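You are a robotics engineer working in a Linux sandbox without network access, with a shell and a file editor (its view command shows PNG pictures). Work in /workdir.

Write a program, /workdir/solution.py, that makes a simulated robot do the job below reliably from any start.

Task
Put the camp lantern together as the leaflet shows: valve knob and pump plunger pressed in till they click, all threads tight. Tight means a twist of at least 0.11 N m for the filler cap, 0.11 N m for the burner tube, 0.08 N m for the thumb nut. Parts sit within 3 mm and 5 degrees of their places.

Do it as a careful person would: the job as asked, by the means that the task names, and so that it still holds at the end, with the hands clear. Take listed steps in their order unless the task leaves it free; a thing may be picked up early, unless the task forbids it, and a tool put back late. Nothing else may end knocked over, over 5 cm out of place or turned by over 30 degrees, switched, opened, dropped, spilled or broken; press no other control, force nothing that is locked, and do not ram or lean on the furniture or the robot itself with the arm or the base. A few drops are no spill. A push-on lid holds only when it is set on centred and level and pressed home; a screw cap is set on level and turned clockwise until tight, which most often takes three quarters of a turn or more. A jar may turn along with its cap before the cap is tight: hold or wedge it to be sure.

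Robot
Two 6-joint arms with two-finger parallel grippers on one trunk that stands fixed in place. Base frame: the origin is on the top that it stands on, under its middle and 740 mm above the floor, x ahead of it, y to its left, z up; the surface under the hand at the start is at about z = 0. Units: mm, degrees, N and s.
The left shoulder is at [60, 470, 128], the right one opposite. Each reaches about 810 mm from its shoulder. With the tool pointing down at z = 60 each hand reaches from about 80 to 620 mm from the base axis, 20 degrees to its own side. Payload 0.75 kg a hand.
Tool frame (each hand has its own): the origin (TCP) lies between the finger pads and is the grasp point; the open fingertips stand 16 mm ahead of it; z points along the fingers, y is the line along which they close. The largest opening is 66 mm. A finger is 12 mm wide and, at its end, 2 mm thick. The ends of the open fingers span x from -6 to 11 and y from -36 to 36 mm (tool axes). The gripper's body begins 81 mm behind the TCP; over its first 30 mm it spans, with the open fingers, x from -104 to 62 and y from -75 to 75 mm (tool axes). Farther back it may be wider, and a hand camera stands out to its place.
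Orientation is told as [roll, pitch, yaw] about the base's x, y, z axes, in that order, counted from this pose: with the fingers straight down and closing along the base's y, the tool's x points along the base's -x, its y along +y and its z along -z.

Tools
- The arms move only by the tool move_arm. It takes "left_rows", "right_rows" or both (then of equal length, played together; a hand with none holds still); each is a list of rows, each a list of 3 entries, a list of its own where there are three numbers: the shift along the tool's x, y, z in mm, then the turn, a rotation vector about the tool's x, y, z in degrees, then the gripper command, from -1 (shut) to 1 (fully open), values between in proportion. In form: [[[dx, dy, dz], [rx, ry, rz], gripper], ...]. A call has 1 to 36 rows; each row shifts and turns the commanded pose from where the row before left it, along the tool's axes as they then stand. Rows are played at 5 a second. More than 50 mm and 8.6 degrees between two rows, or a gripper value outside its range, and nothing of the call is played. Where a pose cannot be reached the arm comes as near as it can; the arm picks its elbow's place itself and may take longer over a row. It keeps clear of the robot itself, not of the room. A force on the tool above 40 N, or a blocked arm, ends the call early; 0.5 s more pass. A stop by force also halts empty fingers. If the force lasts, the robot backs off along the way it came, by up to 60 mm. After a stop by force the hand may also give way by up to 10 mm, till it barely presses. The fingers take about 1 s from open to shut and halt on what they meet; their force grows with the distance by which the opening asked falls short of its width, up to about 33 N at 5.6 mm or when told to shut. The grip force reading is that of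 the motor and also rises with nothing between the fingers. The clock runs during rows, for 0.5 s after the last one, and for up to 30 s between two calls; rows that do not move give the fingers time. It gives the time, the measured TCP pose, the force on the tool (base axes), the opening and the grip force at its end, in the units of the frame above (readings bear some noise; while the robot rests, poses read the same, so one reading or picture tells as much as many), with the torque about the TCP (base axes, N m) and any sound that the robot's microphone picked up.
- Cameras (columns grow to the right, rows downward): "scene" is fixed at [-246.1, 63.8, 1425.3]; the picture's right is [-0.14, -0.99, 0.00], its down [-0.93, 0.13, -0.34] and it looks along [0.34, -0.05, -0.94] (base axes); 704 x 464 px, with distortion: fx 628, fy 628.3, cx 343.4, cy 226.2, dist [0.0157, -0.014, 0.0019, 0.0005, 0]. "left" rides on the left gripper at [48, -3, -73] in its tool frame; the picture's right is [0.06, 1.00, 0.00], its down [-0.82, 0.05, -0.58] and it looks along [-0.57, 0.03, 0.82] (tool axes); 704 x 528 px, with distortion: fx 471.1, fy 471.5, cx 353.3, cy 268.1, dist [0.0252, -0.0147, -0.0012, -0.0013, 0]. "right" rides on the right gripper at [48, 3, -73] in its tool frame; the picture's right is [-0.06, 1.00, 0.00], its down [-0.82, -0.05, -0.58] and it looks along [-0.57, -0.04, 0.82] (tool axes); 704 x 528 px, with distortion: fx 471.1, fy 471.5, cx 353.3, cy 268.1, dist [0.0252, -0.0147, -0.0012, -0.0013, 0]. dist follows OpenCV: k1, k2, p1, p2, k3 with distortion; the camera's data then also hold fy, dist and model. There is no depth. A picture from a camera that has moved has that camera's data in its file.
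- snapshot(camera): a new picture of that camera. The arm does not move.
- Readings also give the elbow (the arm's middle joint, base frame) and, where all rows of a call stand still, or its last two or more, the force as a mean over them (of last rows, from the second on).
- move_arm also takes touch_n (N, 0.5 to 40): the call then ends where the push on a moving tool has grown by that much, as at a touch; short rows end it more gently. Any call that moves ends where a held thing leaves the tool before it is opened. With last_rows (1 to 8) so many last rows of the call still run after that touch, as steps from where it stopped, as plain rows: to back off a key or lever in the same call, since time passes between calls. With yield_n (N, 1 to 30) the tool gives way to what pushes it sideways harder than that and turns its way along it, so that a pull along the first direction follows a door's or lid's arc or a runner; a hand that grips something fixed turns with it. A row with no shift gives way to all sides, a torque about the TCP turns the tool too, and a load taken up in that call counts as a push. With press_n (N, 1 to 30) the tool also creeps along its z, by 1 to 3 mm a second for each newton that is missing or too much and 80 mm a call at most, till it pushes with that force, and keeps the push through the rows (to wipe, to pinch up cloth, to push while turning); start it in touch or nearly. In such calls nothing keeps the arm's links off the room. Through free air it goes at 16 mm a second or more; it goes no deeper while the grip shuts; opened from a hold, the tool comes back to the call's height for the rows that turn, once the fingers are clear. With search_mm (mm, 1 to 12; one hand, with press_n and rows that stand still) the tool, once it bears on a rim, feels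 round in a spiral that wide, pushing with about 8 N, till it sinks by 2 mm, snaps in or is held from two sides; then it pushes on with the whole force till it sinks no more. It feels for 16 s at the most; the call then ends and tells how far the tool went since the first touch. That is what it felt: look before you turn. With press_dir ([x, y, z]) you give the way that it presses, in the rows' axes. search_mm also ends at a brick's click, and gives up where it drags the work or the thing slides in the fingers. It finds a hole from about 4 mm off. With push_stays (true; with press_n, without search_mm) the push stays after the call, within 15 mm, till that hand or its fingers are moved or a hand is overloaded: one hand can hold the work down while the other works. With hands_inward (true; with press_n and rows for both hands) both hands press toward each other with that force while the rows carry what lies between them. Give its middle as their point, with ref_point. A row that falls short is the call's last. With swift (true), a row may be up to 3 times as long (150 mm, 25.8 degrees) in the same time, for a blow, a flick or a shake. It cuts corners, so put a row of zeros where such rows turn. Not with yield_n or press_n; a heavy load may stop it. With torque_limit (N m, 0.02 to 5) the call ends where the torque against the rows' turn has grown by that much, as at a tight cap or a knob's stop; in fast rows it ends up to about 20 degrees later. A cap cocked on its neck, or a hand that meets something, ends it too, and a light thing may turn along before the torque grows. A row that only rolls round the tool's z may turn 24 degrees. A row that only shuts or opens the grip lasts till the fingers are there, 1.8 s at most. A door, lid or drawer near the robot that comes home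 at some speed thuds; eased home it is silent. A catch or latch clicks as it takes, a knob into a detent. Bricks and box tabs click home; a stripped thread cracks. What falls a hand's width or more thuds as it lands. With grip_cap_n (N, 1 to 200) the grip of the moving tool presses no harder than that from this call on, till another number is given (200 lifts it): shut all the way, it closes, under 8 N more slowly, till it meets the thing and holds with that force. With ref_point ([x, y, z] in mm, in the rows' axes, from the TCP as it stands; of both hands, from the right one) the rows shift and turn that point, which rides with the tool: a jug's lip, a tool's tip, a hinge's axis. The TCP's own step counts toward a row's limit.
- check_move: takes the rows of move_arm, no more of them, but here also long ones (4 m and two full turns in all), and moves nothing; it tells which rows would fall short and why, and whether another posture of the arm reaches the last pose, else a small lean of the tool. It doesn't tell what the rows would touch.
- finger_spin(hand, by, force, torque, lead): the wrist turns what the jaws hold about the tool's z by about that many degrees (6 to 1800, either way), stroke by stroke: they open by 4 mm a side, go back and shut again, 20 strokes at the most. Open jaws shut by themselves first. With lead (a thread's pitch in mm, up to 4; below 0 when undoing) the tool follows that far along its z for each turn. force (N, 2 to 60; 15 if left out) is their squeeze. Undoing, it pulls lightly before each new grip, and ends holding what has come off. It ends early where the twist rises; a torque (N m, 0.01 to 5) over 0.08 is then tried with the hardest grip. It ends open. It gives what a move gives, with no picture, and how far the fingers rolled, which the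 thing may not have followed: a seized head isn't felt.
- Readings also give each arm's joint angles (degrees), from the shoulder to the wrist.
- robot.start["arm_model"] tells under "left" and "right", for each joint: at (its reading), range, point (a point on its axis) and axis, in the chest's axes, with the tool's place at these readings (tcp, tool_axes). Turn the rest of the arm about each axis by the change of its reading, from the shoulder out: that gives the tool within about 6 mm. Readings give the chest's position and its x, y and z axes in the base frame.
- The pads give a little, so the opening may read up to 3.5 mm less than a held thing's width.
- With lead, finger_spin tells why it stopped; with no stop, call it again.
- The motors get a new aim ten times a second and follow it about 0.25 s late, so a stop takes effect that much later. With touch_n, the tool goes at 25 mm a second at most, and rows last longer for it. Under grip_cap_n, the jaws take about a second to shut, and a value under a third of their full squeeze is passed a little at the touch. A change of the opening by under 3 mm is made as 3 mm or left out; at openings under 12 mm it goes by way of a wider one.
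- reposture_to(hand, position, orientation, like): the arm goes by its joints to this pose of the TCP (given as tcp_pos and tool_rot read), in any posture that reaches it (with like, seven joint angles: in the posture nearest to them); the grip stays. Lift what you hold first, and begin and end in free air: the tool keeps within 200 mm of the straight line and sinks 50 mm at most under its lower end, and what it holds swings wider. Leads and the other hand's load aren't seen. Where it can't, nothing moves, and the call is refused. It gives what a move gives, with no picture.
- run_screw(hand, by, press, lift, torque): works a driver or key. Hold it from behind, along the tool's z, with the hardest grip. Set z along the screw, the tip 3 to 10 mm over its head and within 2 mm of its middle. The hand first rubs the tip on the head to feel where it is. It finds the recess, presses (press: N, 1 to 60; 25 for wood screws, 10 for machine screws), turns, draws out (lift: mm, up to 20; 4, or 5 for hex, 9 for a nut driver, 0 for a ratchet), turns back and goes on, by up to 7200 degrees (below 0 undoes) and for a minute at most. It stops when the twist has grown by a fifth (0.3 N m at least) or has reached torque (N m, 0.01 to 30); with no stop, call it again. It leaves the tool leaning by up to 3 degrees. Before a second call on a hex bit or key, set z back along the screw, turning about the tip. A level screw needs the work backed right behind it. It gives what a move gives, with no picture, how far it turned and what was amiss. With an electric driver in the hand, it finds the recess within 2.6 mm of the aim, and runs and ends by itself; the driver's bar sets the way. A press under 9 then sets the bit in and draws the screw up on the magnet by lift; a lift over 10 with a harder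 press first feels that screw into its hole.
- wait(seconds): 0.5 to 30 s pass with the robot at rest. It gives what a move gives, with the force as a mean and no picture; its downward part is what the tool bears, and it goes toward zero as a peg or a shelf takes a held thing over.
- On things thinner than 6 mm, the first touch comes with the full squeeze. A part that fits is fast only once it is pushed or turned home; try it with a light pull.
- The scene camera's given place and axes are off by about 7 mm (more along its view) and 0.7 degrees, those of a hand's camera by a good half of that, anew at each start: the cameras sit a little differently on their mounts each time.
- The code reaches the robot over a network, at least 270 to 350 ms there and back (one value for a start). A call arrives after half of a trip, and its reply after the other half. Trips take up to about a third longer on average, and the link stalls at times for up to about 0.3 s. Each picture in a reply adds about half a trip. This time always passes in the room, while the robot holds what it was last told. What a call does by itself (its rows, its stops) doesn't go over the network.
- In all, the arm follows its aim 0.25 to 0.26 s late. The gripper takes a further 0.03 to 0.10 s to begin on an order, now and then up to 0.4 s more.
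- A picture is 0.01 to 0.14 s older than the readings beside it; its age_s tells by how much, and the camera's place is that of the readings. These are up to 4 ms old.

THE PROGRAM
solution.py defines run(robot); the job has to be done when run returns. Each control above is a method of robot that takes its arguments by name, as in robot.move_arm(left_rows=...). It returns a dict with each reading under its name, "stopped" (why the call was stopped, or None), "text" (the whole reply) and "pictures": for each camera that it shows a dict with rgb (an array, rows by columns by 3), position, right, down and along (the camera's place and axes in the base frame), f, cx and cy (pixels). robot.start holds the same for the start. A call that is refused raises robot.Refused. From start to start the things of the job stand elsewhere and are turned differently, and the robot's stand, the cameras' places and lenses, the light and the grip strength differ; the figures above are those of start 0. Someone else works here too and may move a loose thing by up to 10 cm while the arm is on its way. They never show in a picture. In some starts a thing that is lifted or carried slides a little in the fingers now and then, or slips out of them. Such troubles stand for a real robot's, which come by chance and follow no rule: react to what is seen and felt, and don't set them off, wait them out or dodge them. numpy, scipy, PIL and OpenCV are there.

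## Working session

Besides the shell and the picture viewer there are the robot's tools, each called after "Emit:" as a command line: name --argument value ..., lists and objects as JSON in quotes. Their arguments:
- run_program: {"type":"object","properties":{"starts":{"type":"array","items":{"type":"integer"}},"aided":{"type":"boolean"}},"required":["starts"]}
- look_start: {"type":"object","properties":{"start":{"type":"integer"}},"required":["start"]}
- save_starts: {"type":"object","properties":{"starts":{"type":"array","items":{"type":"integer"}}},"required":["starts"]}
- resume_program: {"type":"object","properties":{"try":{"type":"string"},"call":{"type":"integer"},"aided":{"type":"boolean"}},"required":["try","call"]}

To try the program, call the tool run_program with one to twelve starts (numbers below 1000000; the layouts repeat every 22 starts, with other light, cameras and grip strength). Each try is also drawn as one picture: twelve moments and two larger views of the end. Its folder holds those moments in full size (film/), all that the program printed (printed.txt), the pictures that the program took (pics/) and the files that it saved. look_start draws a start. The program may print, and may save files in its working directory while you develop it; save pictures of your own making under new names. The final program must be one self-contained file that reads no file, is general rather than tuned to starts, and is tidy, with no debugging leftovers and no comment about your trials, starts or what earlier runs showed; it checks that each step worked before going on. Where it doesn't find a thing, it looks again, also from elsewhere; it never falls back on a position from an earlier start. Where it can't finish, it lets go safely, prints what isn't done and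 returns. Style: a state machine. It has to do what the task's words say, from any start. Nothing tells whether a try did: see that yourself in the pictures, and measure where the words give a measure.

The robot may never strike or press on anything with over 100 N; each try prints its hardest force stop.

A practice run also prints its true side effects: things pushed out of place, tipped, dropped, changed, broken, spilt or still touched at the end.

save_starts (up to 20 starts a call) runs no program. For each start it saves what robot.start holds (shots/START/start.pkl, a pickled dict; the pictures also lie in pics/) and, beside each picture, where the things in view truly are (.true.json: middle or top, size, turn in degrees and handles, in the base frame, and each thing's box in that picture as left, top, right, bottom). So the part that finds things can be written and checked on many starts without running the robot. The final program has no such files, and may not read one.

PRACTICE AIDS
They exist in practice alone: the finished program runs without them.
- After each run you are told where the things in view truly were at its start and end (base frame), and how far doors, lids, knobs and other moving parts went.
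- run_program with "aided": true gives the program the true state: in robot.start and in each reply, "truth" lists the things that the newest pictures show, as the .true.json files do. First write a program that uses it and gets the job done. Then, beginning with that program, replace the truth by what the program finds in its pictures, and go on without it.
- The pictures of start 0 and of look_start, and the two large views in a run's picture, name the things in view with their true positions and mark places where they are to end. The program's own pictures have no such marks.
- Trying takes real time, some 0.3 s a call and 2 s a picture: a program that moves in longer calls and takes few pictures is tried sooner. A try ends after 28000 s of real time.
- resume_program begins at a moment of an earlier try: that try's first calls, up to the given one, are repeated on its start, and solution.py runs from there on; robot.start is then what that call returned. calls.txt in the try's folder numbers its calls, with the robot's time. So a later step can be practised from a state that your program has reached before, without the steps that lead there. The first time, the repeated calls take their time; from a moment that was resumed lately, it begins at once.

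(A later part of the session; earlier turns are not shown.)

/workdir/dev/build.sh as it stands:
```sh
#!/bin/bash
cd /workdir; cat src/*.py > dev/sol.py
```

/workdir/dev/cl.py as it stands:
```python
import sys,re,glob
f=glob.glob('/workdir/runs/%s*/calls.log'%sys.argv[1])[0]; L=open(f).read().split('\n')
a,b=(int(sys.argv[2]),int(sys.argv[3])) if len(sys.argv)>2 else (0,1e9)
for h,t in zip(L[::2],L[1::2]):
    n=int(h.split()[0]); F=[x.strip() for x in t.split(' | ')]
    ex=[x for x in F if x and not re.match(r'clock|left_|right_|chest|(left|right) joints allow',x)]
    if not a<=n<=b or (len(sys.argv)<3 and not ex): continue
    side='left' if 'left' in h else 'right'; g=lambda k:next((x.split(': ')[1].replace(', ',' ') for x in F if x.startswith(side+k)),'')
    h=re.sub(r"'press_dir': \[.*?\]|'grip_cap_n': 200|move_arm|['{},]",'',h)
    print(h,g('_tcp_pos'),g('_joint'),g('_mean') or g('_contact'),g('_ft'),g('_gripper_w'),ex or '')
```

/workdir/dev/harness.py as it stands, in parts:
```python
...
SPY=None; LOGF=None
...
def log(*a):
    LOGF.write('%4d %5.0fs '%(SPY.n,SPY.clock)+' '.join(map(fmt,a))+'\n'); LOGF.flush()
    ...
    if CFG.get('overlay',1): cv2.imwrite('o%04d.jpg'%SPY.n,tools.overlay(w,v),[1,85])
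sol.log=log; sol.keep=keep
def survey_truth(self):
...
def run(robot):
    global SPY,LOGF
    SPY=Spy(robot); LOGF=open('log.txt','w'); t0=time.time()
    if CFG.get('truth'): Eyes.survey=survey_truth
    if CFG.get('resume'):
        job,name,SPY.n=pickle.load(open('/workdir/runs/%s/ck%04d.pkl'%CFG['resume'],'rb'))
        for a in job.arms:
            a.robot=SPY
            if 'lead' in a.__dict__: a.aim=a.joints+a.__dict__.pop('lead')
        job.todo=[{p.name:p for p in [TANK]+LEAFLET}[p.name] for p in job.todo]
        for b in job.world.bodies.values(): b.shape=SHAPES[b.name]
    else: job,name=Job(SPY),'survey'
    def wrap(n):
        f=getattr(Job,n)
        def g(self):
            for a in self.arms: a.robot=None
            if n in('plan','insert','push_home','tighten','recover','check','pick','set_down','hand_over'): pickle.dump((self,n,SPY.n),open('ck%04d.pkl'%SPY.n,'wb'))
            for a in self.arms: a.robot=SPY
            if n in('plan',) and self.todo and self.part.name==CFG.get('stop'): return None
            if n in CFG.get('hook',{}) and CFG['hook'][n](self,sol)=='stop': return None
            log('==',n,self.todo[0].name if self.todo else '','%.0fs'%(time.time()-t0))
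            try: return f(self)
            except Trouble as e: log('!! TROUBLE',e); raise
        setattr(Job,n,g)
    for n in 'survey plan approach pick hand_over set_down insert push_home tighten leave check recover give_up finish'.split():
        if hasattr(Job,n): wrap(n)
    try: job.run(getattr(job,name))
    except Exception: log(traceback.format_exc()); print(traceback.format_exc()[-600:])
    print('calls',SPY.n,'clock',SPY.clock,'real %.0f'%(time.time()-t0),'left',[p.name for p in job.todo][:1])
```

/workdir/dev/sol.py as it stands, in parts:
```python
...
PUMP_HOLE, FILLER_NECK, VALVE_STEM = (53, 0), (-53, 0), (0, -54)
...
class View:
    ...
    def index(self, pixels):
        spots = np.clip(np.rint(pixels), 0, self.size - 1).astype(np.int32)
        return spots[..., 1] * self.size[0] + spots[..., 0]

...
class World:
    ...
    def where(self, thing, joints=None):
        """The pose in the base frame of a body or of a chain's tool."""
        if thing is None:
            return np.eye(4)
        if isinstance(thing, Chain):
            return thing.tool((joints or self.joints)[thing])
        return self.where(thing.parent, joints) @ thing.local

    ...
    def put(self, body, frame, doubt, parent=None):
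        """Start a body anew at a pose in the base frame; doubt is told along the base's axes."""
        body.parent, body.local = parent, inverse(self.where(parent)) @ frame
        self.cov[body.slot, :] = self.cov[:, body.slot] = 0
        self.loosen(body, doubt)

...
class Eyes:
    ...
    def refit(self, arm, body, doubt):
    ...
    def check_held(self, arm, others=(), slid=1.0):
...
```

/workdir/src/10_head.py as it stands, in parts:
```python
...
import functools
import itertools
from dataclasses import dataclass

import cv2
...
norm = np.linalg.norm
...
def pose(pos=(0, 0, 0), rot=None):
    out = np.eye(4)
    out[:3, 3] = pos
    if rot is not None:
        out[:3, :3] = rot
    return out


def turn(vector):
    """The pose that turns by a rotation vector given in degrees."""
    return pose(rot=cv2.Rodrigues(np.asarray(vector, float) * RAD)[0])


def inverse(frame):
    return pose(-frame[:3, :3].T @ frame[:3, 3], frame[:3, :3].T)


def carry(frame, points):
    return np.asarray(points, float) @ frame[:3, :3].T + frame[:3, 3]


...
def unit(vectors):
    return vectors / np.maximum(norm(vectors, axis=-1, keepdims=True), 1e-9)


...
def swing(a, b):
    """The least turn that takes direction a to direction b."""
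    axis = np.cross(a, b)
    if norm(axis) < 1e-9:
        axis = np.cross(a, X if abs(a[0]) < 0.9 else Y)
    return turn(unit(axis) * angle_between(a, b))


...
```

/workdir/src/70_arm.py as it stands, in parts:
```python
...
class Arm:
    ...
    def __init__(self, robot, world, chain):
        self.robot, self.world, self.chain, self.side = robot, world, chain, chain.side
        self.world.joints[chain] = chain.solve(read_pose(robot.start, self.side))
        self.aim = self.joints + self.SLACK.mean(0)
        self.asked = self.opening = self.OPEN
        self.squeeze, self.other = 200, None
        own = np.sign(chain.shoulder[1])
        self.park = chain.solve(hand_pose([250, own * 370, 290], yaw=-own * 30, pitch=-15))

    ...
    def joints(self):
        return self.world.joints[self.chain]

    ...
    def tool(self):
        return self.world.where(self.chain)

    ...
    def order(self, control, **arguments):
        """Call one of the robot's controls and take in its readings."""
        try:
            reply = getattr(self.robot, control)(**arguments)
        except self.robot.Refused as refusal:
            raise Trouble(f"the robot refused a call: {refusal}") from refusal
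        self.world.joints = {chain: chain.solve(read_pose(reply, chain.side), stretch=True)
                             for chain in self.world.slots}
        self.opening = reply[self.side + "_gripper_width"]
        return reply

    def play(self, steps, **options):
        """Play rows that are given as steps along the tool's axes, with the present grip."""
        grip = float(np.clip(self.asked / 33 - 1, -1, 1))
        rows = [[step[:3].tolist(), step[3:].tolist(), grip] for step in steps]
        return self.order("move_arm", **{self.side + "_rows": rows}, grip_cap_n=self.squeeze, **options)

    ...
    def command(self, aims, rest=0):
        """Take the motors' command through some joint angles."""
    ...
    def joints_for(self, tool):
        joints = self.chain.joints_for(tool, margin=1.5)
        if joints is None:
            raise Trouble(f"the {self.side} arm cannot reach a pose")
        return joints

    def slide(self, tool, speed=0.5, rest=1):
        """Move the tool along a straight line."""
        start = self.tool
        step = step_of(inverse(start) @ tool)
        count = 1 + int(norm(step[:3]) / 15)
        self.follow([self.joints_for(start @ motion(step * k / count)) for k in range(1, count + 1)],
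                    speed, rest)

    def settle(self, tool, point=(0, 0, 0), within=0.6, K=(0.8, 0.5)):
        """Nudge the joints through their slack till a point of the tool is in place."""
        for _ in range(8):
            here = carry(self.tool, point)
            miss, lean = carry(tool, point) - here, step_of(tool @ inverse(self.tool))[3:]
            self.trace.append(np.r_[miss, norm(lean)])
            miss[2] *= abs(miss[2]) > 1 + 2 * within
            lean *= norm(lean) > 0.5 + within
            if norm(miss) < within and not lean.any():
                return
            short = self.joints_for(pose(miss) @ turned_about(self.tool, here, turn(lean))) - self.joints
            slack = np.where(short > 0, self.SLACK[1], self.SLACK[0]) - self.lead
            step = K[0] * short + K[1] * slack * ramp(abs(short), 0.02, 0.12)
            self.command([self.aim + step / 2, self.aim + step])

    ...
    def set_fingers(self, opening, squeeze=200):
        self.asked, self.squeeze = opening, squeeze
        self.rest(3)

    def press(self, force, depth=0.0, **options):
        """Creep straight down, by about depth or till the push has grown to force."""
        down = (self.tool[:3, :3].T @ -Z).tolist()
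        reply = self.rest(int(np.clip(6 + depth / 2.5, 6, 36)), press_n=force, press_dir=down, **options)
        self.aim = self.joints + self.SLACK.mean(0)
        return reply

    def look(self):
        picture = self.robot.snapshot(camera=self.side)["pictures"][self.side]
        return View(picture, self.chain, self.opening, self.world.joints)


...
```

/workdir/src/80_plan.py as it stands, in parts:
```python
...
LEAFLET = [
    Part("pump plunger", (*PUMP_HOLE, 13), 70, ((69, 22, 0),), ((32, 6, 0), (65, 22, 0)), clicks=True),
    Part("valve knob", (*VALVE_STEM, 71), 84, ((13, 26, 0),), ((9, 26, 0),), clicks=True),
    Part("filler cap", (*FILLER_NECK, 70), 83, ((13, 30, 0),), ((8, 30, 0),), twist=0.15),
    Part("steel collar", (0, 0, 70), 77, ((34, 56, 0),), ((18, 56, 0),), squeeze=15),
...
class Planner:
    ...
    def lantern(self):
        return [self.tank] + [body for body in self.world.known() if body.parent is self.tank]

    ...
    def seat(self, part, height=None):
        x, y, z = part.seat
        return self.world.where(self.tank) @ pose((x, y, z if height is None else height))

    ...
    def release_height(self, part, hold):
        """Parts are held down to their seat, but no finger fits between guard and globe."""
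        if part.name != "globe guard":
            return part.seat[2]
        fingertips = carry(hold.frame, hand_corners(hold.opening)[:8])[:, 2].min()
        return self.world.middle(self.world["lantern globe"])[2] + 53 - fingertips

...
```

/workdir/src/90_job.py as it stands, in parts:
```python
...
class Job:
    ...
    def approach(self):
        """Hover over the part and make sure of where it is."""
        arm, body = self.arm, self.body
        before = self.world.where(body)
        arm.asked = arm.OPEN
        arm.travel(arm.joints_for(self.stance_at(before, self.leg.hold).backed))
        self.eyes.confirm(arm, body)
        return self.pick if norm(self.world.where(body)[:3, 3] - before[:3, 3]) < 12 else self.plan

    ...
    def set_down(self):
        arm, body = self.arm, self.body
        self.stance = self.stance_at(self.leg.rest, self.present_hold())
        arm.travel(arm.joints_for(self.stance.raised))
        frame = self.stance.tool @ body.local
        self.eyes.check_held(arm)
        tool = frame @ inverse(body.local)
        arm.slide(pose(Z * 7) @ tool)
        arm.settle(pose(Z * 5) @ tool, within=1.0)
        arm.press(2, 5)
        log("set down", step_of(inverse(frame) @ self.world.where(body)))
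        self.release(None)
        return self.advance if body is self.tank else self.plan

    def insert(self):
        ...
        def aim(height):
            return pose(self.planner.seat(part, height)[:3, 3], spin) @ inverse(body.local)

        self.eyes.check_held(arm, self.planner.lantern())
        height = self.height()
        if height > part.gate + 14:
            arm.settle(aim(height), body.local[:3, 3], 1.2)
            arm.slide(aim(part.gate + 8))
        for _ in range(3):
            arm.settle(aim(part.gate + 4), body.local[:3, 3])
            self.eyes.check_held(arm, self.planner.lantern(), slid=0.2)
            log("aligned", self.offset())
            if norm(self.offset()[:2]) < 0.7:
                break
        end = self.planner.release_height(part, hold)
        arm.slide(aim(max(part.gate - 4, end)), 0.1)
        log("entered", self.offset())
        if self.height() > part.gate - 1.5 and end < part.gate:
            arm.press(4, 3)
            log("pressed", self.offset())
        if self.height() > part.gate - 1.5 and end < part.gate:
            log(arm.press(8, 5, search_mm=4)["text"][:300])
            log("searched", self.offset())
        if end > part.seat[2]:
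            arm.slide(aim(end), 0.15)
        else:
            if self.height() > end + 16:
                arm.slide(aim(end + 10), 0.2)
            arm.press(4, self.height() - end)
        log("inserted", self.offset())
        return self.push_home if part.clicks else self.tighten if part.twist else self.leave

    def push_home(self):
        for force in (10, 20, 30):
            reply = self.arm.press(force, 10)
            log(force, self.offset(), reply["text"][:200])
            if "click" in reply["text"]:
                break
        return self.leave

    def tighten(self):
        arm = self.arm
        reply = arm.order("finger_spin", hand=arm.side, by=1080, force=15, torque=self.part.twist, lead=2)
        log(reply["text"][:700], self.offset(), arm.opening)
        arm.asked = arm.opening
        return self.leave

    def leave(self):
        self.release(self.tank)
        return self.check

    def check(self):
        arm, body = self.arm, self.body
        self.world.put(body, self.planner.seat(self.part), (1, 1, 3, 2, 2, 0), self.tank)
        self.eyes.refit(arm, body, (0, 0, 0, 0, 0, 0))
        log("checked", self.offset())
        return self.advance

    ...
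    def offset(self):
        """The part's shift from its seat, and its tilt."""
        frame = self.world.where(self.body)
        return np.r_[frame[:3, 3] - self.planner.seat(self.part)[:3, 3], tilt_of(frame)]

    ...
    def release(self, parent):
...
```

```bash
cd /workdir; cat $(ls -d runs/* | tail -1)/log.txt | cut -c1-200
```

```text
 176   342s (0.80 0.50) (1.50 0.10) [0.0 -0.1 0.6 0.1] then [-0.8 -1.3 0.6]
 186   357s (0.80 0.50) (2.00 1.60 1.60 1.40 1.60 1.30 1.40 0.40) [-0.3 0.3 -1.5 0.2] then [-0.8 -0.2 -0.8]
 196   372s (0.80 0.50) (1.20 1.00 1.60 3.40 1.70 0.80 0.90 0.50) [-0.2 -0.4 -1.6 0.1] then [-0.7 0.2 -0.2]
 207   388s (0.80 0.50) (1.50 1.30 1.40 1.00 1.40 1.10 0.80 0.70) [0.7 -0.3 0.4 0.3] then [1.3 -0.3 0.0]
 211   395s (0.80 0.50) (1.00 0.10) [0.1 0.1 0.8 0.1] then [0.2 -0.7 0.0]
 214   401s (0.80 0.50) (0.50) [0.2 0.4 -0.9 0.5] then [-0.4 0.0 0.8]
 218   408s (0.80 0.50) (1.20 0.10) [-0.0 0.1 2.1 0.4] then [0.8 -0.1 -0.6]
 222   415s (0.80 0.50) (1.20 0.40) [-0.4 0.0 -0.8 0.3] then [0.3 -0.3 2.4]
 225   422s (0.80 0.50) (0.30) [0.3 -0.0 -1.3 0.4] then [-0.7 1.1 -0.2]
 232   433s (1 0.25) (0.80 1.90 1.70 0.90 0.40) [0.4 -0.1 -0.9 0.3] then [-1.4 -1.9 -4.2]
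 237   441s (1 0.25) (3.00 0.90 0.20) [0.2 -0.1 -0.3 0.2] then [-0.2 0.4 1.6]
 243   451s (1 0.25) (1.40 1.80 0.70 0.40) [0.4 0.2 -0.9 0.5] then [-2.7 0.3 -2.1]
 246   457s (1 0.25) (0.30) [-0.2 -0.1 -0.8 0.5] then [1.4 -0.3 0.9]
 253   468s (1 0.25) (1.00 0.70 0.90 0.90 0.50) [-0.1 0.5 0.9 0.3] then [1.3 -0.4 1.5]
 257   475s (1 0.25) (1.40 0.50) [-0.5 0.2 -0.4 0.1] then [1.0 -0.3 1.2]
 264   486s (1 0.25) (1.90 1.70 1.10 0.80 0.60) [-0.3 0.5 1.6 0.5] then [0.6 -0.1 -1.5]
 270   496s (1 0.25) (0.70 0.80 0.90 0.50) [0.4 0.2 0.8 0.4] then [-0.1 0.1 -2.0]
 275   504s (1 0.25) (1.30 0.60 0.30) [0.1 -0.3 0.7 0.5] then [-1.1 1.2 0.0]
 284   518s (0.60 0.80) (1.10 1.00 1.00 1.00 0.80 0.80 0.50) [-0.2 -0.4 -0.7 0.2] then [0.1 0.6 0.7]
 290   527s (0.60 0.80) (1.00 1.10 1.00 0.30) [-0.0 0.3 0.2 0.4] then [-0.4 -0.7 -1.1]
 295   536s (0.60 0.80) (1.40 1.10 0.60) [-0.6 0.2 -0.2 0.5] then [1.4 0.2 0.1]
 306   552s (0.60 0.80) (0.50 1.30 1.10 0.70 2.30 0.70 0.40 1.60) [0.6 1.4 2.5 0.3] then [-0.4 -0.2 -0.2]
 312   562s (0.60 0.80) (2.40 0.90 0.90 0.50) [0.5 -0.1 1.2 0.2] then [-0.2 1.2 0.8]
 316   569s (0.60 0.80) (1.80 0.40) [-0.1 -0.4 0.6 0.4] then [0.3 -1.4 -2.4]
 321   577s (0.60 0.80) (1.00 0.80 0.30) [0.3 0.1 0.5 0.5] then [1.2 -0.6 0.3]
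 326   586s (0.60 0.80) (1.80 1.40 0.50) [-0.4 -0.3 -1.4 0.7] then [0.1 -0.5 1.5]
 329   592s (0.60 0.80) (0.50) [0.5 -0.2 -0.1 0.7] then [1.8 -1.8 -0.6]
```

```bash
cd /workdir; sed -i 's/def settle(self, tool, point=(0, 0, 0), within=0.6, K=(0.8, 0.5)):/def settle(self, tool, point=(0, 0, 0), within=0.8):/; /self.trace.append/d; s/step = K\[0\] \* short + K\[1\] \* slack/step = 0.8 * short + 0.5 * slack/; s/        for _ in range(8):\n            here/XX/' src/70_arm.py; dev/build.sh; python dev/cl.py 010 193 196 | cut -c1-400
cat > dev/cfg.py <<'EOF'
truth=1
resume=('010_start5',194)
def h(job,sol):
    import numpy as np, pickle
    from sol import step_of,inverse,pose,Z,log
    arm=job.arm; S=arm.robot
    def rep(tag,r):
        S.snapshot(camera='right'); c,t=S.truth['filler cap'],S.truth['tank']
        log(tag,'j6 %.0f'%arm.joints[5],'Tz',r['right_ft_torque'][2],'F',np.array(r['right_contact_force']),'z',arm.tool[2,3],'cap',c['centre'],c['yaw'],c.get('tilt'),'tank',t['yaw'],r['stopped'] or '',r['text'].split('heard')[1][:30] if 'heard' in r['text'] else '')
    def roll(by,n,**o): return arm.play([np.array([0,0,0,0,0,by/n])]*n,**o)
    rep('start',arm.press(1))
    for stroke in range(3):
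        arm.set_fingers(38)
        by=-90-arm.joints[5]
        rep('back',roll(-abs(by),int(abs(by)/20)+1))
        arm.set_fingers(0)
        for k in range(7):
            r=roll(30,3,press_n=5); rep('turn',r)
            if abs(r['right_ft_torque'][2])>.45: return 'stop'
        arm.press(1)
    return 'stop'
hook={'tighten':h}
EOF
```

```text
193  right_rows: 6  [255.0 -113.5 102.5] [61.0 13.7 0.0 96.5 0.6 71.1 19.5] [0.0 -2.9 7.2] [-0.08 -0.06 0.03] 28.8 
194  right_rows: 10  press_n: 4  [255.2 -114.0 96.3] [60.9 14.2 0.0 96.9 0.7 70.4 19.5] [0.86 0.12 7.84] [-0.4 0.13 0.05] 28.8 
195 finger_spin hand: right by: 1080 force: 15 torque: 0.15 lead: 2 [258.2 -115.4 88.2] [59.9 16.1 0.0 95.9 2.1 71.6 175.3] [-1.85 -2.55 0.54] [-0.2 0.13 0.02] 65.6 ['fingers rolled: 133.0', 'strokes: 5']
196  right_rows: 3  [258.4 -115.4 88.1] [59.8 16.2 0.0 95.9 2.1 71.6 175.3] [-0.64 -0.32 1.5] [-0.22 0.17 -0.01] 41.6 
```

Emit:
resume_program --try "010_start5" --call 194 --aided true

```text
start 5: the program ran to its end; ended at 443 s after 59 calls; force stops 0; side effects: camp cap is still touched; picture: runs/014_start5/film.png
truly, at the start (base frame, mm): lantern tank middle [305.0, -91.0, 70.0], turned 19.0 degrees; steel collar middle [436.0, 272.0, 25.0], turned -146.0 degrees; burner pan middle [283.0, -428.0, 13.0], turned -90.0 degrees; mesh mantle middle [340.0, 80.0, 29.0], turned -90.0 degrees; lantern globe middle [445.0, -305.0, 56.0], turned -164.0 degrees; globe guard middle [428.0, -428.0, 53.0], turned -90.0 degrees; lantern hood middle [290.0, -280.0, 19.0], turned -90.0 degrees; filler cap middle [281.0, 157.0, 16.0], turned 98.0 degrees; valve knob middle [225.0, 184.0, 13.0], turned -11.0 degrees; pump plunger middle [336.0, 235.0,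 16.0], turned -180.0 degrees; burner tube middle [410.0, 80.0, 71.0], turned -90.0 degrees; thumb nut middle [392.0, 124.0, 19.0], turned 81.0 degrees; green parts board middle [345.0, 150.0, 12.0], turned -90.0 degrees; blue parts board middle [358.0, -353.0, 3.0], turned -90.0 degrees; lantern leaflet middle [629.0, 213.0, 133.0], turned -91.0 degrees; teal t-shirt middle [619.0, -313.0, 30.0], its own corners (two of the hem, then the upper outer ends) [[627.0, -351.0, 4.0], [572.0, -338.0, 1.0], [615.0, -250.0, 1.0], [685.0, -375.0, 1.0]], the middle of its top edge [661.0, -315.0, 3.0], 20% lying open
truly, at the end (base frame, mm): lantern tank middle [303.0, -92.0, 70.0], turned 21.0 degrees; steel collar middle [436.0, 272.0, 25.0], turned -146.0 degrees; burner pan middle [283.0, -428.0, 13.0], turned -90.0 degrees; mesh mantle middle [340.0, 80.0, 29.0], turned -90.0 degrees; lantern globe middle [445.0, -305.0, 56.0], turned -164.0 degrees; globe guard middle [428.0, -428.0, 53.0], turned -90.0 degrees; lantern hood middle [290.0, -280.0, 19.0], turned -90.0 degrees; filler cap middle [254.0, -110.0, 80.0], turned 130.0 degrees; valve knob middle [323.0, -142.0, 80.0], turned -96.0 degrees; pump plunger middle [353.0, -73.0, 53.0], turned 24.0 degrees; burner tube middle [410.0, 80.0, 71.0], turned -90.0 degrees; thumb nut middle [392.0, 124.0, 19.0], turned 81.0 degrees; blue parts board middle [358.0, -353.0, 3.0], turned -90.0 degrees; green parts board middle [345.0, 150.0, 12.0], turned -90.0 degrees; teal t-shirt middle [619.0, -313.0, 30.0], its own corners (two of the hem, then the upper outer ends) [[627.0, -351.0, 4.0], [572.0, -338.0, 1.0], [615.0, -250.0, 1.0], [685.0, -375.0, 1.0]], the middle of its top edge [661.0, -315.0, 3.0], 20% lying open
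calls 253 clock 443.1 real 117 left ['filler cap']
```

```bash
cd /workdir; cat $(ls -d runs/* | tail -1)/log.txt | cut -c1-200
```

```text
 196   370s start j6 20 Tz 0.05 F [-1.3 -5.9 -1.2] z 96.21 cap (255.00 -109.00 84.00) 34.00 0 tank 19.00  
 199   375s back j6 -89 Tz 0.00 F [-0.7 -1.7 2.1] z 96.20 cap (255.00 -109.00 84.00) 34.00 0 tank 19.00  
 202   379s turn j6 -61 Tz 0.05 F [0.2 -0.3 10.9] z 96.03 cap (255.00 -110.00 84.00) 6.00 0 tank 20.00  
 204   381s turn j6 -30 Tz 0.07 F [0.8 -1.4 2.8] z 95.67 cap (255.00 -110.00 83.00) -24.00 0 tank 20.00  
 206   383s turn j6 -0 Tz 0.06 F [3.8 2.3 18.2] z 95.69 cap (255.00 -110.00 83.00) -54.00 0 tank 20.00  
 208   385s turn j6 29 Tz 0.10 F [0.7 -1.7 6.5] z 95.38 cap (255.00 -110.00 83.00) -84.00 0 tank 20.00  
 210   387s turn j6 59 Tz 0.10 F [2.3 -2.3 16.3] z 95.17 cap (255.00 -110.00 83.00) -114.00 0 tank 20.00  
 212   389s turn j6 90 Tz 0.03 F [0.6 -6.0 10.2] z 95.15 cap (254.00 -110.00 83.00) -144.00 0 tank 20.00  
 214   391s turn j6 120 Tz 0.09 F [-0.7 -5.4 13.8] z 94.83 cap (254.00 -110.00 83.00) -174.00 0 tank 20.00  
 218   399s back j6 -89 Tz -0.06 F [-3.4 -7.7 -1.0] z 93.08 cap (254.00 -110.00 83.00) -174.00 0 tank 20.00  
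 221   403s turn j6 -60 Tz 0.07 F [0.3 -0.1 10.5] z 92.84 cap (254.00 -110.00 82.00) 157.00 0 tank 20.00  
 223   405s turn j6 -30 Tz 0.05 F [3.7 3.7 6.2] z 92.76 cap (254.00 -110.00 82.00) 127.00 0 tank 20.00  
 225   407s turn j6 -0 Tz 0.12 F [3.8 4.3 12.2] z 92.38 cap (254.00 -110.00 82.00) 97.00 0 tank 20.00  
 227   409s turn j6 30 Tz 0.09 F [3.6 0.2 10.2] z 92.57 cap (254.00 -110.00 82.00) 67.00 0 tank 20.00  
 229   412s turn j6 60 Tz 0.06 F [2.1 -2.3 11.7] z 92.06 cap (254.00 -110.00 82.00) 37.00 0 tank 20.00  
 231   414s turn j6 90 Tz 0.13 F [2.3 -3.8 10.7] z 91.93 cap (254.00 -110.00 82.00) 7.00 0 tank 20.00  
 233   416s turn j6 120 Tz 0.12 F [0.9 -3.8 11.0] z 91.91 cap (254.00 -110.00 81.00) -22.00 0 tank 20.00  
 237   424s back j6 -89 Tz -0.06 F [-0.1 -0.8 2.5] z 89.99 cap (254.00 -110.00 82.00) -23.00 0 tank 20.00  
 240   428s turn j6 -61 Tz 0.08 F [0.2 -1.1 9.1] z 89.92 cap (254.00 -110.00 81.00) -51.00 0 tank 21.00  
 242   430s turn j6 -30 Tz 0.05 F [3.5 5.2 14.7] z 89.53 cap (254.00 -110.00 81.00) -81.00 0 tank 21.00  
 244   432s turn j6 -0 Tz 0.03 F [4.3 4.2 8.3] z 89.34 cap (254.00 -110.00 81.00) -111.00 0 tank 21.00  
 246   434s turn j6 30 Tz 0.02 F [2.4 0.7 11.3] z 89.15 cap (254.00 -110.00 81.00) -141.00 0 tank 21.00  
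 248   436s turn j6 60 Tz 0.01 F [3.3 1.1 10.5] z 88.95 cap (254.00 -110.00 81.00) -171.00 0 tank 21.00  
 250   438s turn j6 90 Tz 0.10 F [3.7 3.2 15.3] z 88.64 cap (254.00 -110.00 80.00) 160.00 0 tank 21.00  
 252   440s turn j6 120 Tz 0.05 F [-3.0 -9.4 2.8] z 88.42 cap (254.00 -110.00 80.00) 130.00 0 tank 21.00  
```

```bash
cd /workdir; python - <<'EOF'
s=open('dev/cfg.py').read()
a=s.index("    for stroke in range(3)")
s=s[:a]+'''    for stroke in range(4):
        arm.set_fingers(38); arm.play([np.array([0,0,-2.5,0,0,0])])
        by=-90-arm.joints[5]
        roll(-abs(by),int(abs(by)/20)+1)
        arm.set_fingers(0)
        if stroke<3: rep('turn',roll(215,14,press_n=5))
        else:
          for k in range(24):
            r=roll(10,1,press_n=5); rep('turn',r)
            if abs(r['right_ft_torque'][2])>1: return 'stop'
        arm.press(1)
    return 'stop'
hook={'tighten':h}
'''
open('dev/cfg.py','w').write(s)
EOF
```

```text
(no output)
```

Emit:
resume_program --try "010_start5" --call 194 --aided true

```text
start 5: the program ran to its end; ended at 465 s after 76 calls; force stops 0; side effects: camp cap is still touched; picture: runs/015_start5/film.png
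truly, at the start (base frame, mm): lantern tank middle [305.0, -91.0, 70.0], turned 19.0 degrees; steel collar middle [436.0, 272.0, 25.0], turned -146.0 degrees; burner pan middle [283.0, -428.0, 13.0], turned -90.0 degrees; mesh mantle middle [340.0, 80.0, 29.0], turned -90.0 degrees; lantern globe middle [445.0, -305.0, 56.0], turned -164.0 degrees; globe guard middle [428.0, -428.0, 53.0], turned -90.0 degrees; lantern hood middle [290.0, -280.0, 19.0], turned -90.0 degrees; filler cap middle [281.0, 157.0, 16.0], turned 98.0 degrees; valve knob middle [225.0, 184.0, 13.0], turned -11.0 degrees; pump plunger middle [336.0, 235.0, 16.0], turned -180.0 degrees; burner tube middle [410.0, 80.0, 71.0], turned -90.0 degrees; thumb nut middle [392.0, 124.0, 19.0], turned 81.0 degrees; green parts board middle [345.0, 150.0, 12.0], turned -90.0 degrees; blue parts board middle [358.0, -353.0, 3.0], turned -90.0 degrees; lantern leaflet middle [629.0, 213.0, 133.0], turned -91.0 degrees; teal t-shirt middle [619.0, -313.0, 30.0], its own corners (two of the hem, then the upper outer ends) [[627.0, -351.0, 4.0], [572.0, -338.0, 1.0], [615.0, -250.0, 1.0], [685.0, -375.0, 1.0]], the middle of its top edge [661.0, -315.0, 3.0], 20% lying open
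truly, at the end (base frame, mm): lantern tank middle [302.0, -91.0, 70.0], turned 17.0 degrees; steel collar middle [436.0, 272.0, 25.0], turned -146.0 degrees; burner pan middle [283.0, -428.0, 13.0], turned -90.0 degrees; mesh mantle middle [340.0, 80.0, 29.0], turned -90.0 degrees; lantern globe middle [445.0, -305.0, 56.0], turned -164.0 degrees; globe guard middle [428.0, -428.0, 53.0], turned -90.0 degrees; lantern hood middle [290.0, -280.0, 19.0], turned -90.0 degrees; filler cap middle [251.0, -106.0, 80.0], turned 32.0 degrees; pump plunger middle [352.0, -75.0, 53.0], turned 20.0 degrees; burner tube middle [410.0, 80.0, 71.0], turned -90.0 degrees; thumb nut middle [392.0, 124.0, 19.0], turned 81.0 degrees; green parts board middle [345.0, 150.0, 12.0], turned -90.0 degrees; blue parts board middle [358.0, -353.0, 3.0], turned -90.0 degrees; teal t-shirt middle [619.0, -313.0, 30.0], its own corners (two of the hem, then the upper outer ends) [[627.0, -351.0, 4.0], [572.0, -338.0, 1.0], [615.0, -250.0, 1.0], [685.0, -375.0, 1.0]], the middle of its top edge [661.0, -315.0, 3.0], 20% lying open
calls 270 clock 464.8 real 156 left ['filler cap']
```

```bash
cd /workdir; cat $(ls -d runs/* | tail -1)/log.txt | cut -c1-200
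```

```text
 196   370s start j6 20 Tz 0.05 F [-1.3 -5.9 -1.2] z 96.21 cap (255.00 -109.00 84.00) 34.00 0 tank 19.00  
 202   382s turn j6 124 Tz 0.03 F [-1.1 -7.3 8.0] z 95.03 cap (254.00 -110.00 83.00) -179.00 0 tank 20.00  
 209   397s turn j6 125 Tz 0.09 F [0.0 -6.5 11.4] z 91.71 cap (254.00 -111.00 81.00) -33.00 0 tank 21.00  
 216   412s turn j6 125 Tz 0.12 F [-0.1 -5.8 16.0] z 91.58 cap (253.00 -111.00 80.00) 112.00 0 tank 21.00  
 223   424s turn j6 -80 Tz 0.07 F [-3.7 -6.6 1.6] z 94.29 cap (253.00 -111.00 80.00) 103.00 0 tank 21.00  
 225   426s turn j6 -70 Tz 0.05 F [-3.0 -4.4 6.1] z 94.19 cap (253.00 -111.00 80.00) 93.00 0 tank 21.00  
 227   427s turn j6 -60 Tz 0.02 F [-0.3 -3.2 10.2] z 94.11 cap (253.00 -111.00 80.00) 83.00 0 tank 21.00  
 229   429s turn j6 -50 Tz 0.01 F [1.1 0.6 12.1] z 93.82 cap (253.00 -111.00 80.00) 73.00 0 tank 21.00  
 231   431s turn j6 -40 Tz 0.10 F [-0.1 -0.6 6.4] z 93.82 cap (253.00 -111.00 80.00) 63.00 0 tank 21.00  
 233   432s turn j6 -30 Tz 0.13 F [-1.0 -5.6 5.2] z 93.83 cap (253.00 -111.00 80.00) 53.00 0 tank 21.00  
 235   434s turn j6 -21 Tz 0.20 F [-1.6 -7.4 5.1] z 93.73 cap (253.00 -111.00 80.00) 43.00 0 tank 21.00  
 237   436s turn j6 -11 Tz 0.35 F [-1.1 -3.8 4.6] z 93.74 cap (253.00 -111.00 80.00) 36.00 0 tank 21.00  
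 239   438s turn j6 -1 Tz 0.22 F [-0.9 -4.9 4.4] z 93.35 cap (253.00 -111.00 80.00) 36.00 0 tank 21.00  
 241   439s turn j6 10 Tz 0.19 F [1.3 -3.1 6.8] z 92.87 cap (253.00 -111.00 80.00) 36.00 0 tank 21.00  
 243   441s turn j6 18 Tz 0.47 F [1.7 -1.5 7.3] z 92.57 cap (253.00 -111.00 80.00) 35.00 0 tank 21.00  
 245   442s turn j6 29 Tz 0.24 F [0.7 -4.8 6.6] z 92.06 cap (253.00 -110.00 80.00) 35.00 0 tank 21.00  
 247   444s turn j6 39 Tz 0.37 F [4.3 -1.4 12.6] z 91.35 cap (253.00 -110.00 80.00) 35.00 0 tank 21.00  
 249   446s turn j6 49 Tz 0.43 F [1.3 -4.1 4.0] z 91.04 cap (252.00 -110.00 80.00) 34.00 0 tank 20.00  
 251   448s turn j6 59 Tz 0.25 F [3.3 -2.0 7.7] z 90.14 cap (252.00 -110.00 80.00) 34.00 0 tank 20.00  
 253   449s turn j6 69 Tz 0.26 F [3.2 0.2 8.9] z 89.73 cap (252.00 -109.00 80.00) 34.00 0 tank 19.00  
 255   451s turn j6 79 Tz 0.32 F [2.9 -3.3 8.2] z 89.33 cap (252.00 -108.00 80.00) 33.00 0 tank 19.00  
 257   452s turn j6 89 Tz 0.41 F [1.2 -2.8 7.1] z 88.82 cap (251.00 -108.00 80.00) 33.00 0 tank 18.00  
 259   454s turn j6 100 Tz 0.13 F [0.3 -1.0 6.0] z 88.23 cap (251.00 -107.00 80.00) 32.00 0 tank 18.00  
 261   456s turn j6 108 Tz 0.53 F [0.4 -2.3 6.5] z 88.03 cap (251.00 -106.00 80.00) 32.00 0 tank 17.00  
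 263   457s turn j6 119 Tz 0.36 F [0.6 -0.6 6.1] z 87.92 cap (251.00 -106.00 80.00) 32.00 0 tank 17.00  
 265   459s turn j6 130 Tz 0.16 F [-1.6 -3.8 5.4] z 87.51 cap (251.00 -106.00 80.00) 32.00 0 tank 17.00  
 267   461s turn j6 138 Tz 0.50 F [-0.3 0.4 9.1] z 86.93 cap (251.00 -106.00 80.00) 32.00 0 tank 17.00  
 269   462s turn j6 149 Tz 0.41 F [1.5 4.6 6.1] z 87.16 cap (251.00 -106.00 80.00) 32.00 0 tank 17.00  
```

```bash
cd /workdir
python - <<'EOF'
s=open('src/70_arm.py').read()
a=s.index('    def press(self'); b=s.index('    def look(self')
s=s[:a]+'''    def press(self, force, seconds=1.2, roll=0.0, **options):
        """Creep straight down till the push has grown to force, rolling the wrist meanwhile."""
        links, rows = self.chain.links, round(5 * seconds)
        lower = self.joints_for(pose(-Z * 5) @ self.tool) - self.joints
        down = unit((inverse(links(self.aim)[0]) @ links(self.aim + lower)[0])[:3, 3])
        if roll:
            down = Z
        reply = self.play([np.r_[0, 0, 0, 0, 0, roll / rows]] * rows, press_n=force, press_dir=down.tolist(),
                          **options)
        self.aim = self.joints + self.SLACK.mean(0) + [0, 0.9, 0, 0, 0, 0] + lower * force / 3.5
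        return reply

    def ease(self):
        """Take back the push that stays after pressing."""
        self.command([self.joints + self.SLACK.mean(0)])

'''+s[b:]
s=s.replace('''        self.opening = reply[self.side + "_gripper_width"]
''','''        self.opening = reply[self.side + "_gripper_width"]
        self.heard += re.findall(r"heard: (.*)", reply["text"])
''')
s=s.replace("self.squeeze, self.other = 200, None","self.squeeze, self.other, self.heard = 200, None, []")
open('src/70_arm.py','w').write(s)
s=open('src/10_head.py').read().replace("import itertools\n","import itertools\nimport re\n"); open('src/10_head.py','w').write(s)
s=open('src/80_plan.py').read()
s=s.replace("(*PUMP_HOLE, 13)","(*PUMP_HOLE, 15.5)").replace("(*VALVE_STEM, 71)","(*VALVE_STEM, 70)").replace("(*FILLER_NECK, 70)","(*FILLER_NECK, 70.5)")
open('src/80_plan.py','w').write(s)
s=open('src/90_job.py').read()
s=s.replace("        arm.press(2, 5)\n","        arm.press(3.5)\n")
a=s.index('        for _ in range(3):\n            arm.settle(aim(part.gate + 4)'); b=s.index('    def leave(self')
s=s[:a]+'''        for _ in range(3):
            arm.settle(aim(part.gate + 4), body.local[:3, 3])
            self.eyes.check_held(arm, self.planner.lantern(), slid=0.2)
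            log("aligned", self.offset())
            if norm(self.offset()[:2]) < 1.1:
                break
        end = self.planner.release_height(part, hold)
        if end > part.gate - 4:
            arm.slide(aim(end), 0.1)
        else:
            arm.press(4, 0.8)
            log("pressed", self.offset())
            if self.height() > part.gate - 3:
                log(arm.press(8, 2, search_mm=4)["text"][-300:])
                log("searched", self.offset())
            if end > part.seat[2]:
                arm.slide(aim(end), 0.15)
            else:
                if self.height() > end + 16:
                    arm.slide(aim(end + 10), 0.2)
                if self.height() > end + 1.5:
                    arm.press(4, 1.6)
        log("inserted", self.offset())
        return self.push_home if part.clicks else self.tighten if part.twist else self.leave

    def push_home(self):
        """Let go of the part and press on its top with the shut fingertips till it clicks."""
        arm, body = self.arm, self.body
        arm.heard = []
        self.release(self.tank)
        self.eyes.refit(arm, body, (0, 0, 0, 0, 0, 0))
        top = carry(self.world.where(body), Z * body.shape.height)
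        tool = pose(top + Z * 20, (swing(arm.tool[:3, 2], -Z) @ arm.tool)[:3, :3])
        arm.set_fingers(0, 10)
        arm.slide(tool)
        arm.settle(tool, within=1.2)
        for force in (10, 20, 30):
            arm.press(force, 2.4)
            log(force, arm.tool[:3, 3] - top, arm.heard)
            if arm.heard:
                break
        arm.press(1, 2)
        log(arm.tool[:3, 3] - top, arm.heard)
        arm.slide(pose(Z * 25) @ tool)
        arm.set_fingers(arm.OPEN)
        return self.check

    def tighten(self):
        """Turn the part in strokes of the wrist till its thread takes the twist."""
        arm, part, turned = self.arm, self.part, 0.0
        height = arm.tool[2, 3]
        while turned < 1100:
            before = arm.joints[5]
            stroke = 125 - before
            if stroke > 40:
                reply = arm.press(4, 0.2 + stroke / 60, stroke, torque_limit=part.twist)
                turned += arm.joints[5] - before
                log("stroke", turned, reply["stopped"], reply[arm.side + "_ft_torque"], self.offset(), arm.heard)
                if reply["stopped"]:
                    for k in range(4):
                        reply = arm.press(4, 0.4, 10)
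                        log("more", reply[arm.side + "_ft_torque"], arm.heard)
                    return self.leave
            arm.ease()
            self.world.put(self.body, self.world.where(self.body), (1, 1, 1, 1, 1, 1), self.tank)
            tool = pose(Z * (height - turned / 180 - arm.tool[2, 3])) @ arm.tool @ turn(Z * (-115 - arm.joints[5]))
            arm.set_fingers(self.leg.hold.width + 7)
            arm.roll_to(-115)
            arm.settle(tool, within=1.2)
            arm.set_fingers(0)
            self.world.put(self.body, self.world.where(self.body), (1, 1, 1, 1, 1, 1), arm.chain)
        return self.leave

'''+s[b:]
s=s.replace("        arm, body = self.arm, self.body\n        self.world.put(body, self.world.where(body), (1.5, 1.5, 1.5, 2, 2, 2), parent)","        arm, body = self.arm, self.body\n        arm.ease()\n        self.world.put(body, self.world.where(body), (1.5, 1.5, 1.5, 2, 2, 2), parent)")
s=s.replace('''        log("checked", self.offset())''','''        log("checked", self.offset(), truth(body.name), truth("tank"))''')
open('src/90_job.py','w').write(s)
s=open('src/70_arm.py').read()
s=s.replace('''    def look(self''','''    def roll_to(self, angle):
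        by = angle - self.joints[5]
        count = 1 + int(abs(by) / 22)
        self.command([self.aim + np.r_[np.zeros(5), by * k / count] for k in range(1, count + 1)])

    def look(self''')
open('src/70_arm.py','w').write(s)
h=open('dev/harness.py').read()
h=h.replace("sol.log=log;","def truth(n):\n    t=SPY.truth.get(n)\n    return t and '%s z%s y%s t%s'%(t['centre'][:2],t['foot_top_z'],t['yaw'],t.get('tilt',0))\nsol.truth=truth; sol.log=log;")
h=h.replace("            a.robot=SPY\n            if 'lead'","            a.robot=SPY; a.__dict__.setdefault('heard',[])\n            if 'lead'")
open('dev/harness.py','w').write(h)
EOF
dev/build.sh; printf "truth=1\nresume=('010_start5',129)\n" > dev/cfg.py
```

```text
(no output)
```

Emit:
resume_program --try "010_start5" --call 129 --aided true

```text
start 5: the program ran to its end; ended at 1193 s after 457 calls; force stops 0; side effects: none; picture: runs/016_start5/film.png
truly, at the start (base frame, mm): lantern tank middle [305.0, -91.0, 70.0], turned 19.0 degrees; steel collar middle [436.0, 272.0, 25.0], turned -146.0 degrees; burner pan middle [283.0, -428.0, 13.0], turned -90.0 degrees; mesh mantle middle [340.0, 80.0, 29.0], turned -90.0 degrees; lantern globe middle [445.0, -305.0, 56.0], turned -164.0 degrees; globe guard middle [428.0, -428.0, 53.0], turned -90.0 degrees; lantern hood middle [290.0, -280.0, 19.0], turned -90.0 degrees; filler cap middle [281.0, 157.0, 16.0], turned 98.0 degrees; valve knob middle [225.0, 184.0, 13.0], turned -11.0 degrees; pump plunger middle [336.0, 235.0, 16.0], turned -180.0 degrees; burner tube middle [410.0, 80.0, 71.0], turned -90.0 degrees; thumb nut middle [392.0, 124.0, 19.0], turned 81.0 degrees; green parts board middle [345.0, 150.0, 12.0],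 turned -90.0 degrees; blue parts board middle [358.0, -353.0, 3.0], turned -90.0 degrees; lantern leaflet middle [629.0, 213.0, 133.0], turned -91.0 degrees; teal t-shirt middle [619.0, -313.0, 30.0], its own corners (two of the hem, then the upper outer ends) [[627.0, -351.0, 4.0], [572.0, -338.0, 1.0], [615.0, -250.0, 1.0], [685.0, -375.0, 1.0]], the middle of its top edge [661.0, -315.0, 3.0], 20% lying open
truly, at the end (base frame, mm): lantern tank middle [303.0, -102.0, 70.0], turned 17.0 degrees; steel collar middle [302.0, -102.0, 91.0], turned 93.0 degrees; burner pan middle [302.0, -102.0, 119.0], turned -43.0 degrees; lantern globe middle [302.0, -102.0, 166.0], turned -111.0 degrees; globe guard middle [302.0, -103.0, 163.0], turned -16.0 degrees; lantern hood middle [303.0, -101.0, 229.0], turned -110.0 degrees; filler cap middle [252.0, -117.0, 80.0], turned 39.0 degrees; valve knob middle [338.0, -121.0, 80.0], turned 71.0 degrees; burner tube middle [303.0, -102.0, 191.0], turned -141.0 degrees; thumb nut middle [303.0, -102.0, 259.0], turned -144.0 degrees; blue parts board middle [358.0, -353.0, 3.0], turned -90.0 degrees; yellow plug middle [222.0, -553.0, 6.0], turned -130.0 degrees; yellow plug middle [222.0, -581.0, 6.0], turned 109.0 degrees; yellow plug lead middle [354.0, -567.0, 2.0]; white plug middle [222.0, -601.0, 6.0], turned 129.0 degrees; green parts board middle [344.0, 151.0, 12.0], turned -90.0 degrees
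calls 586 clock 1193.2 real 1353 left []
```

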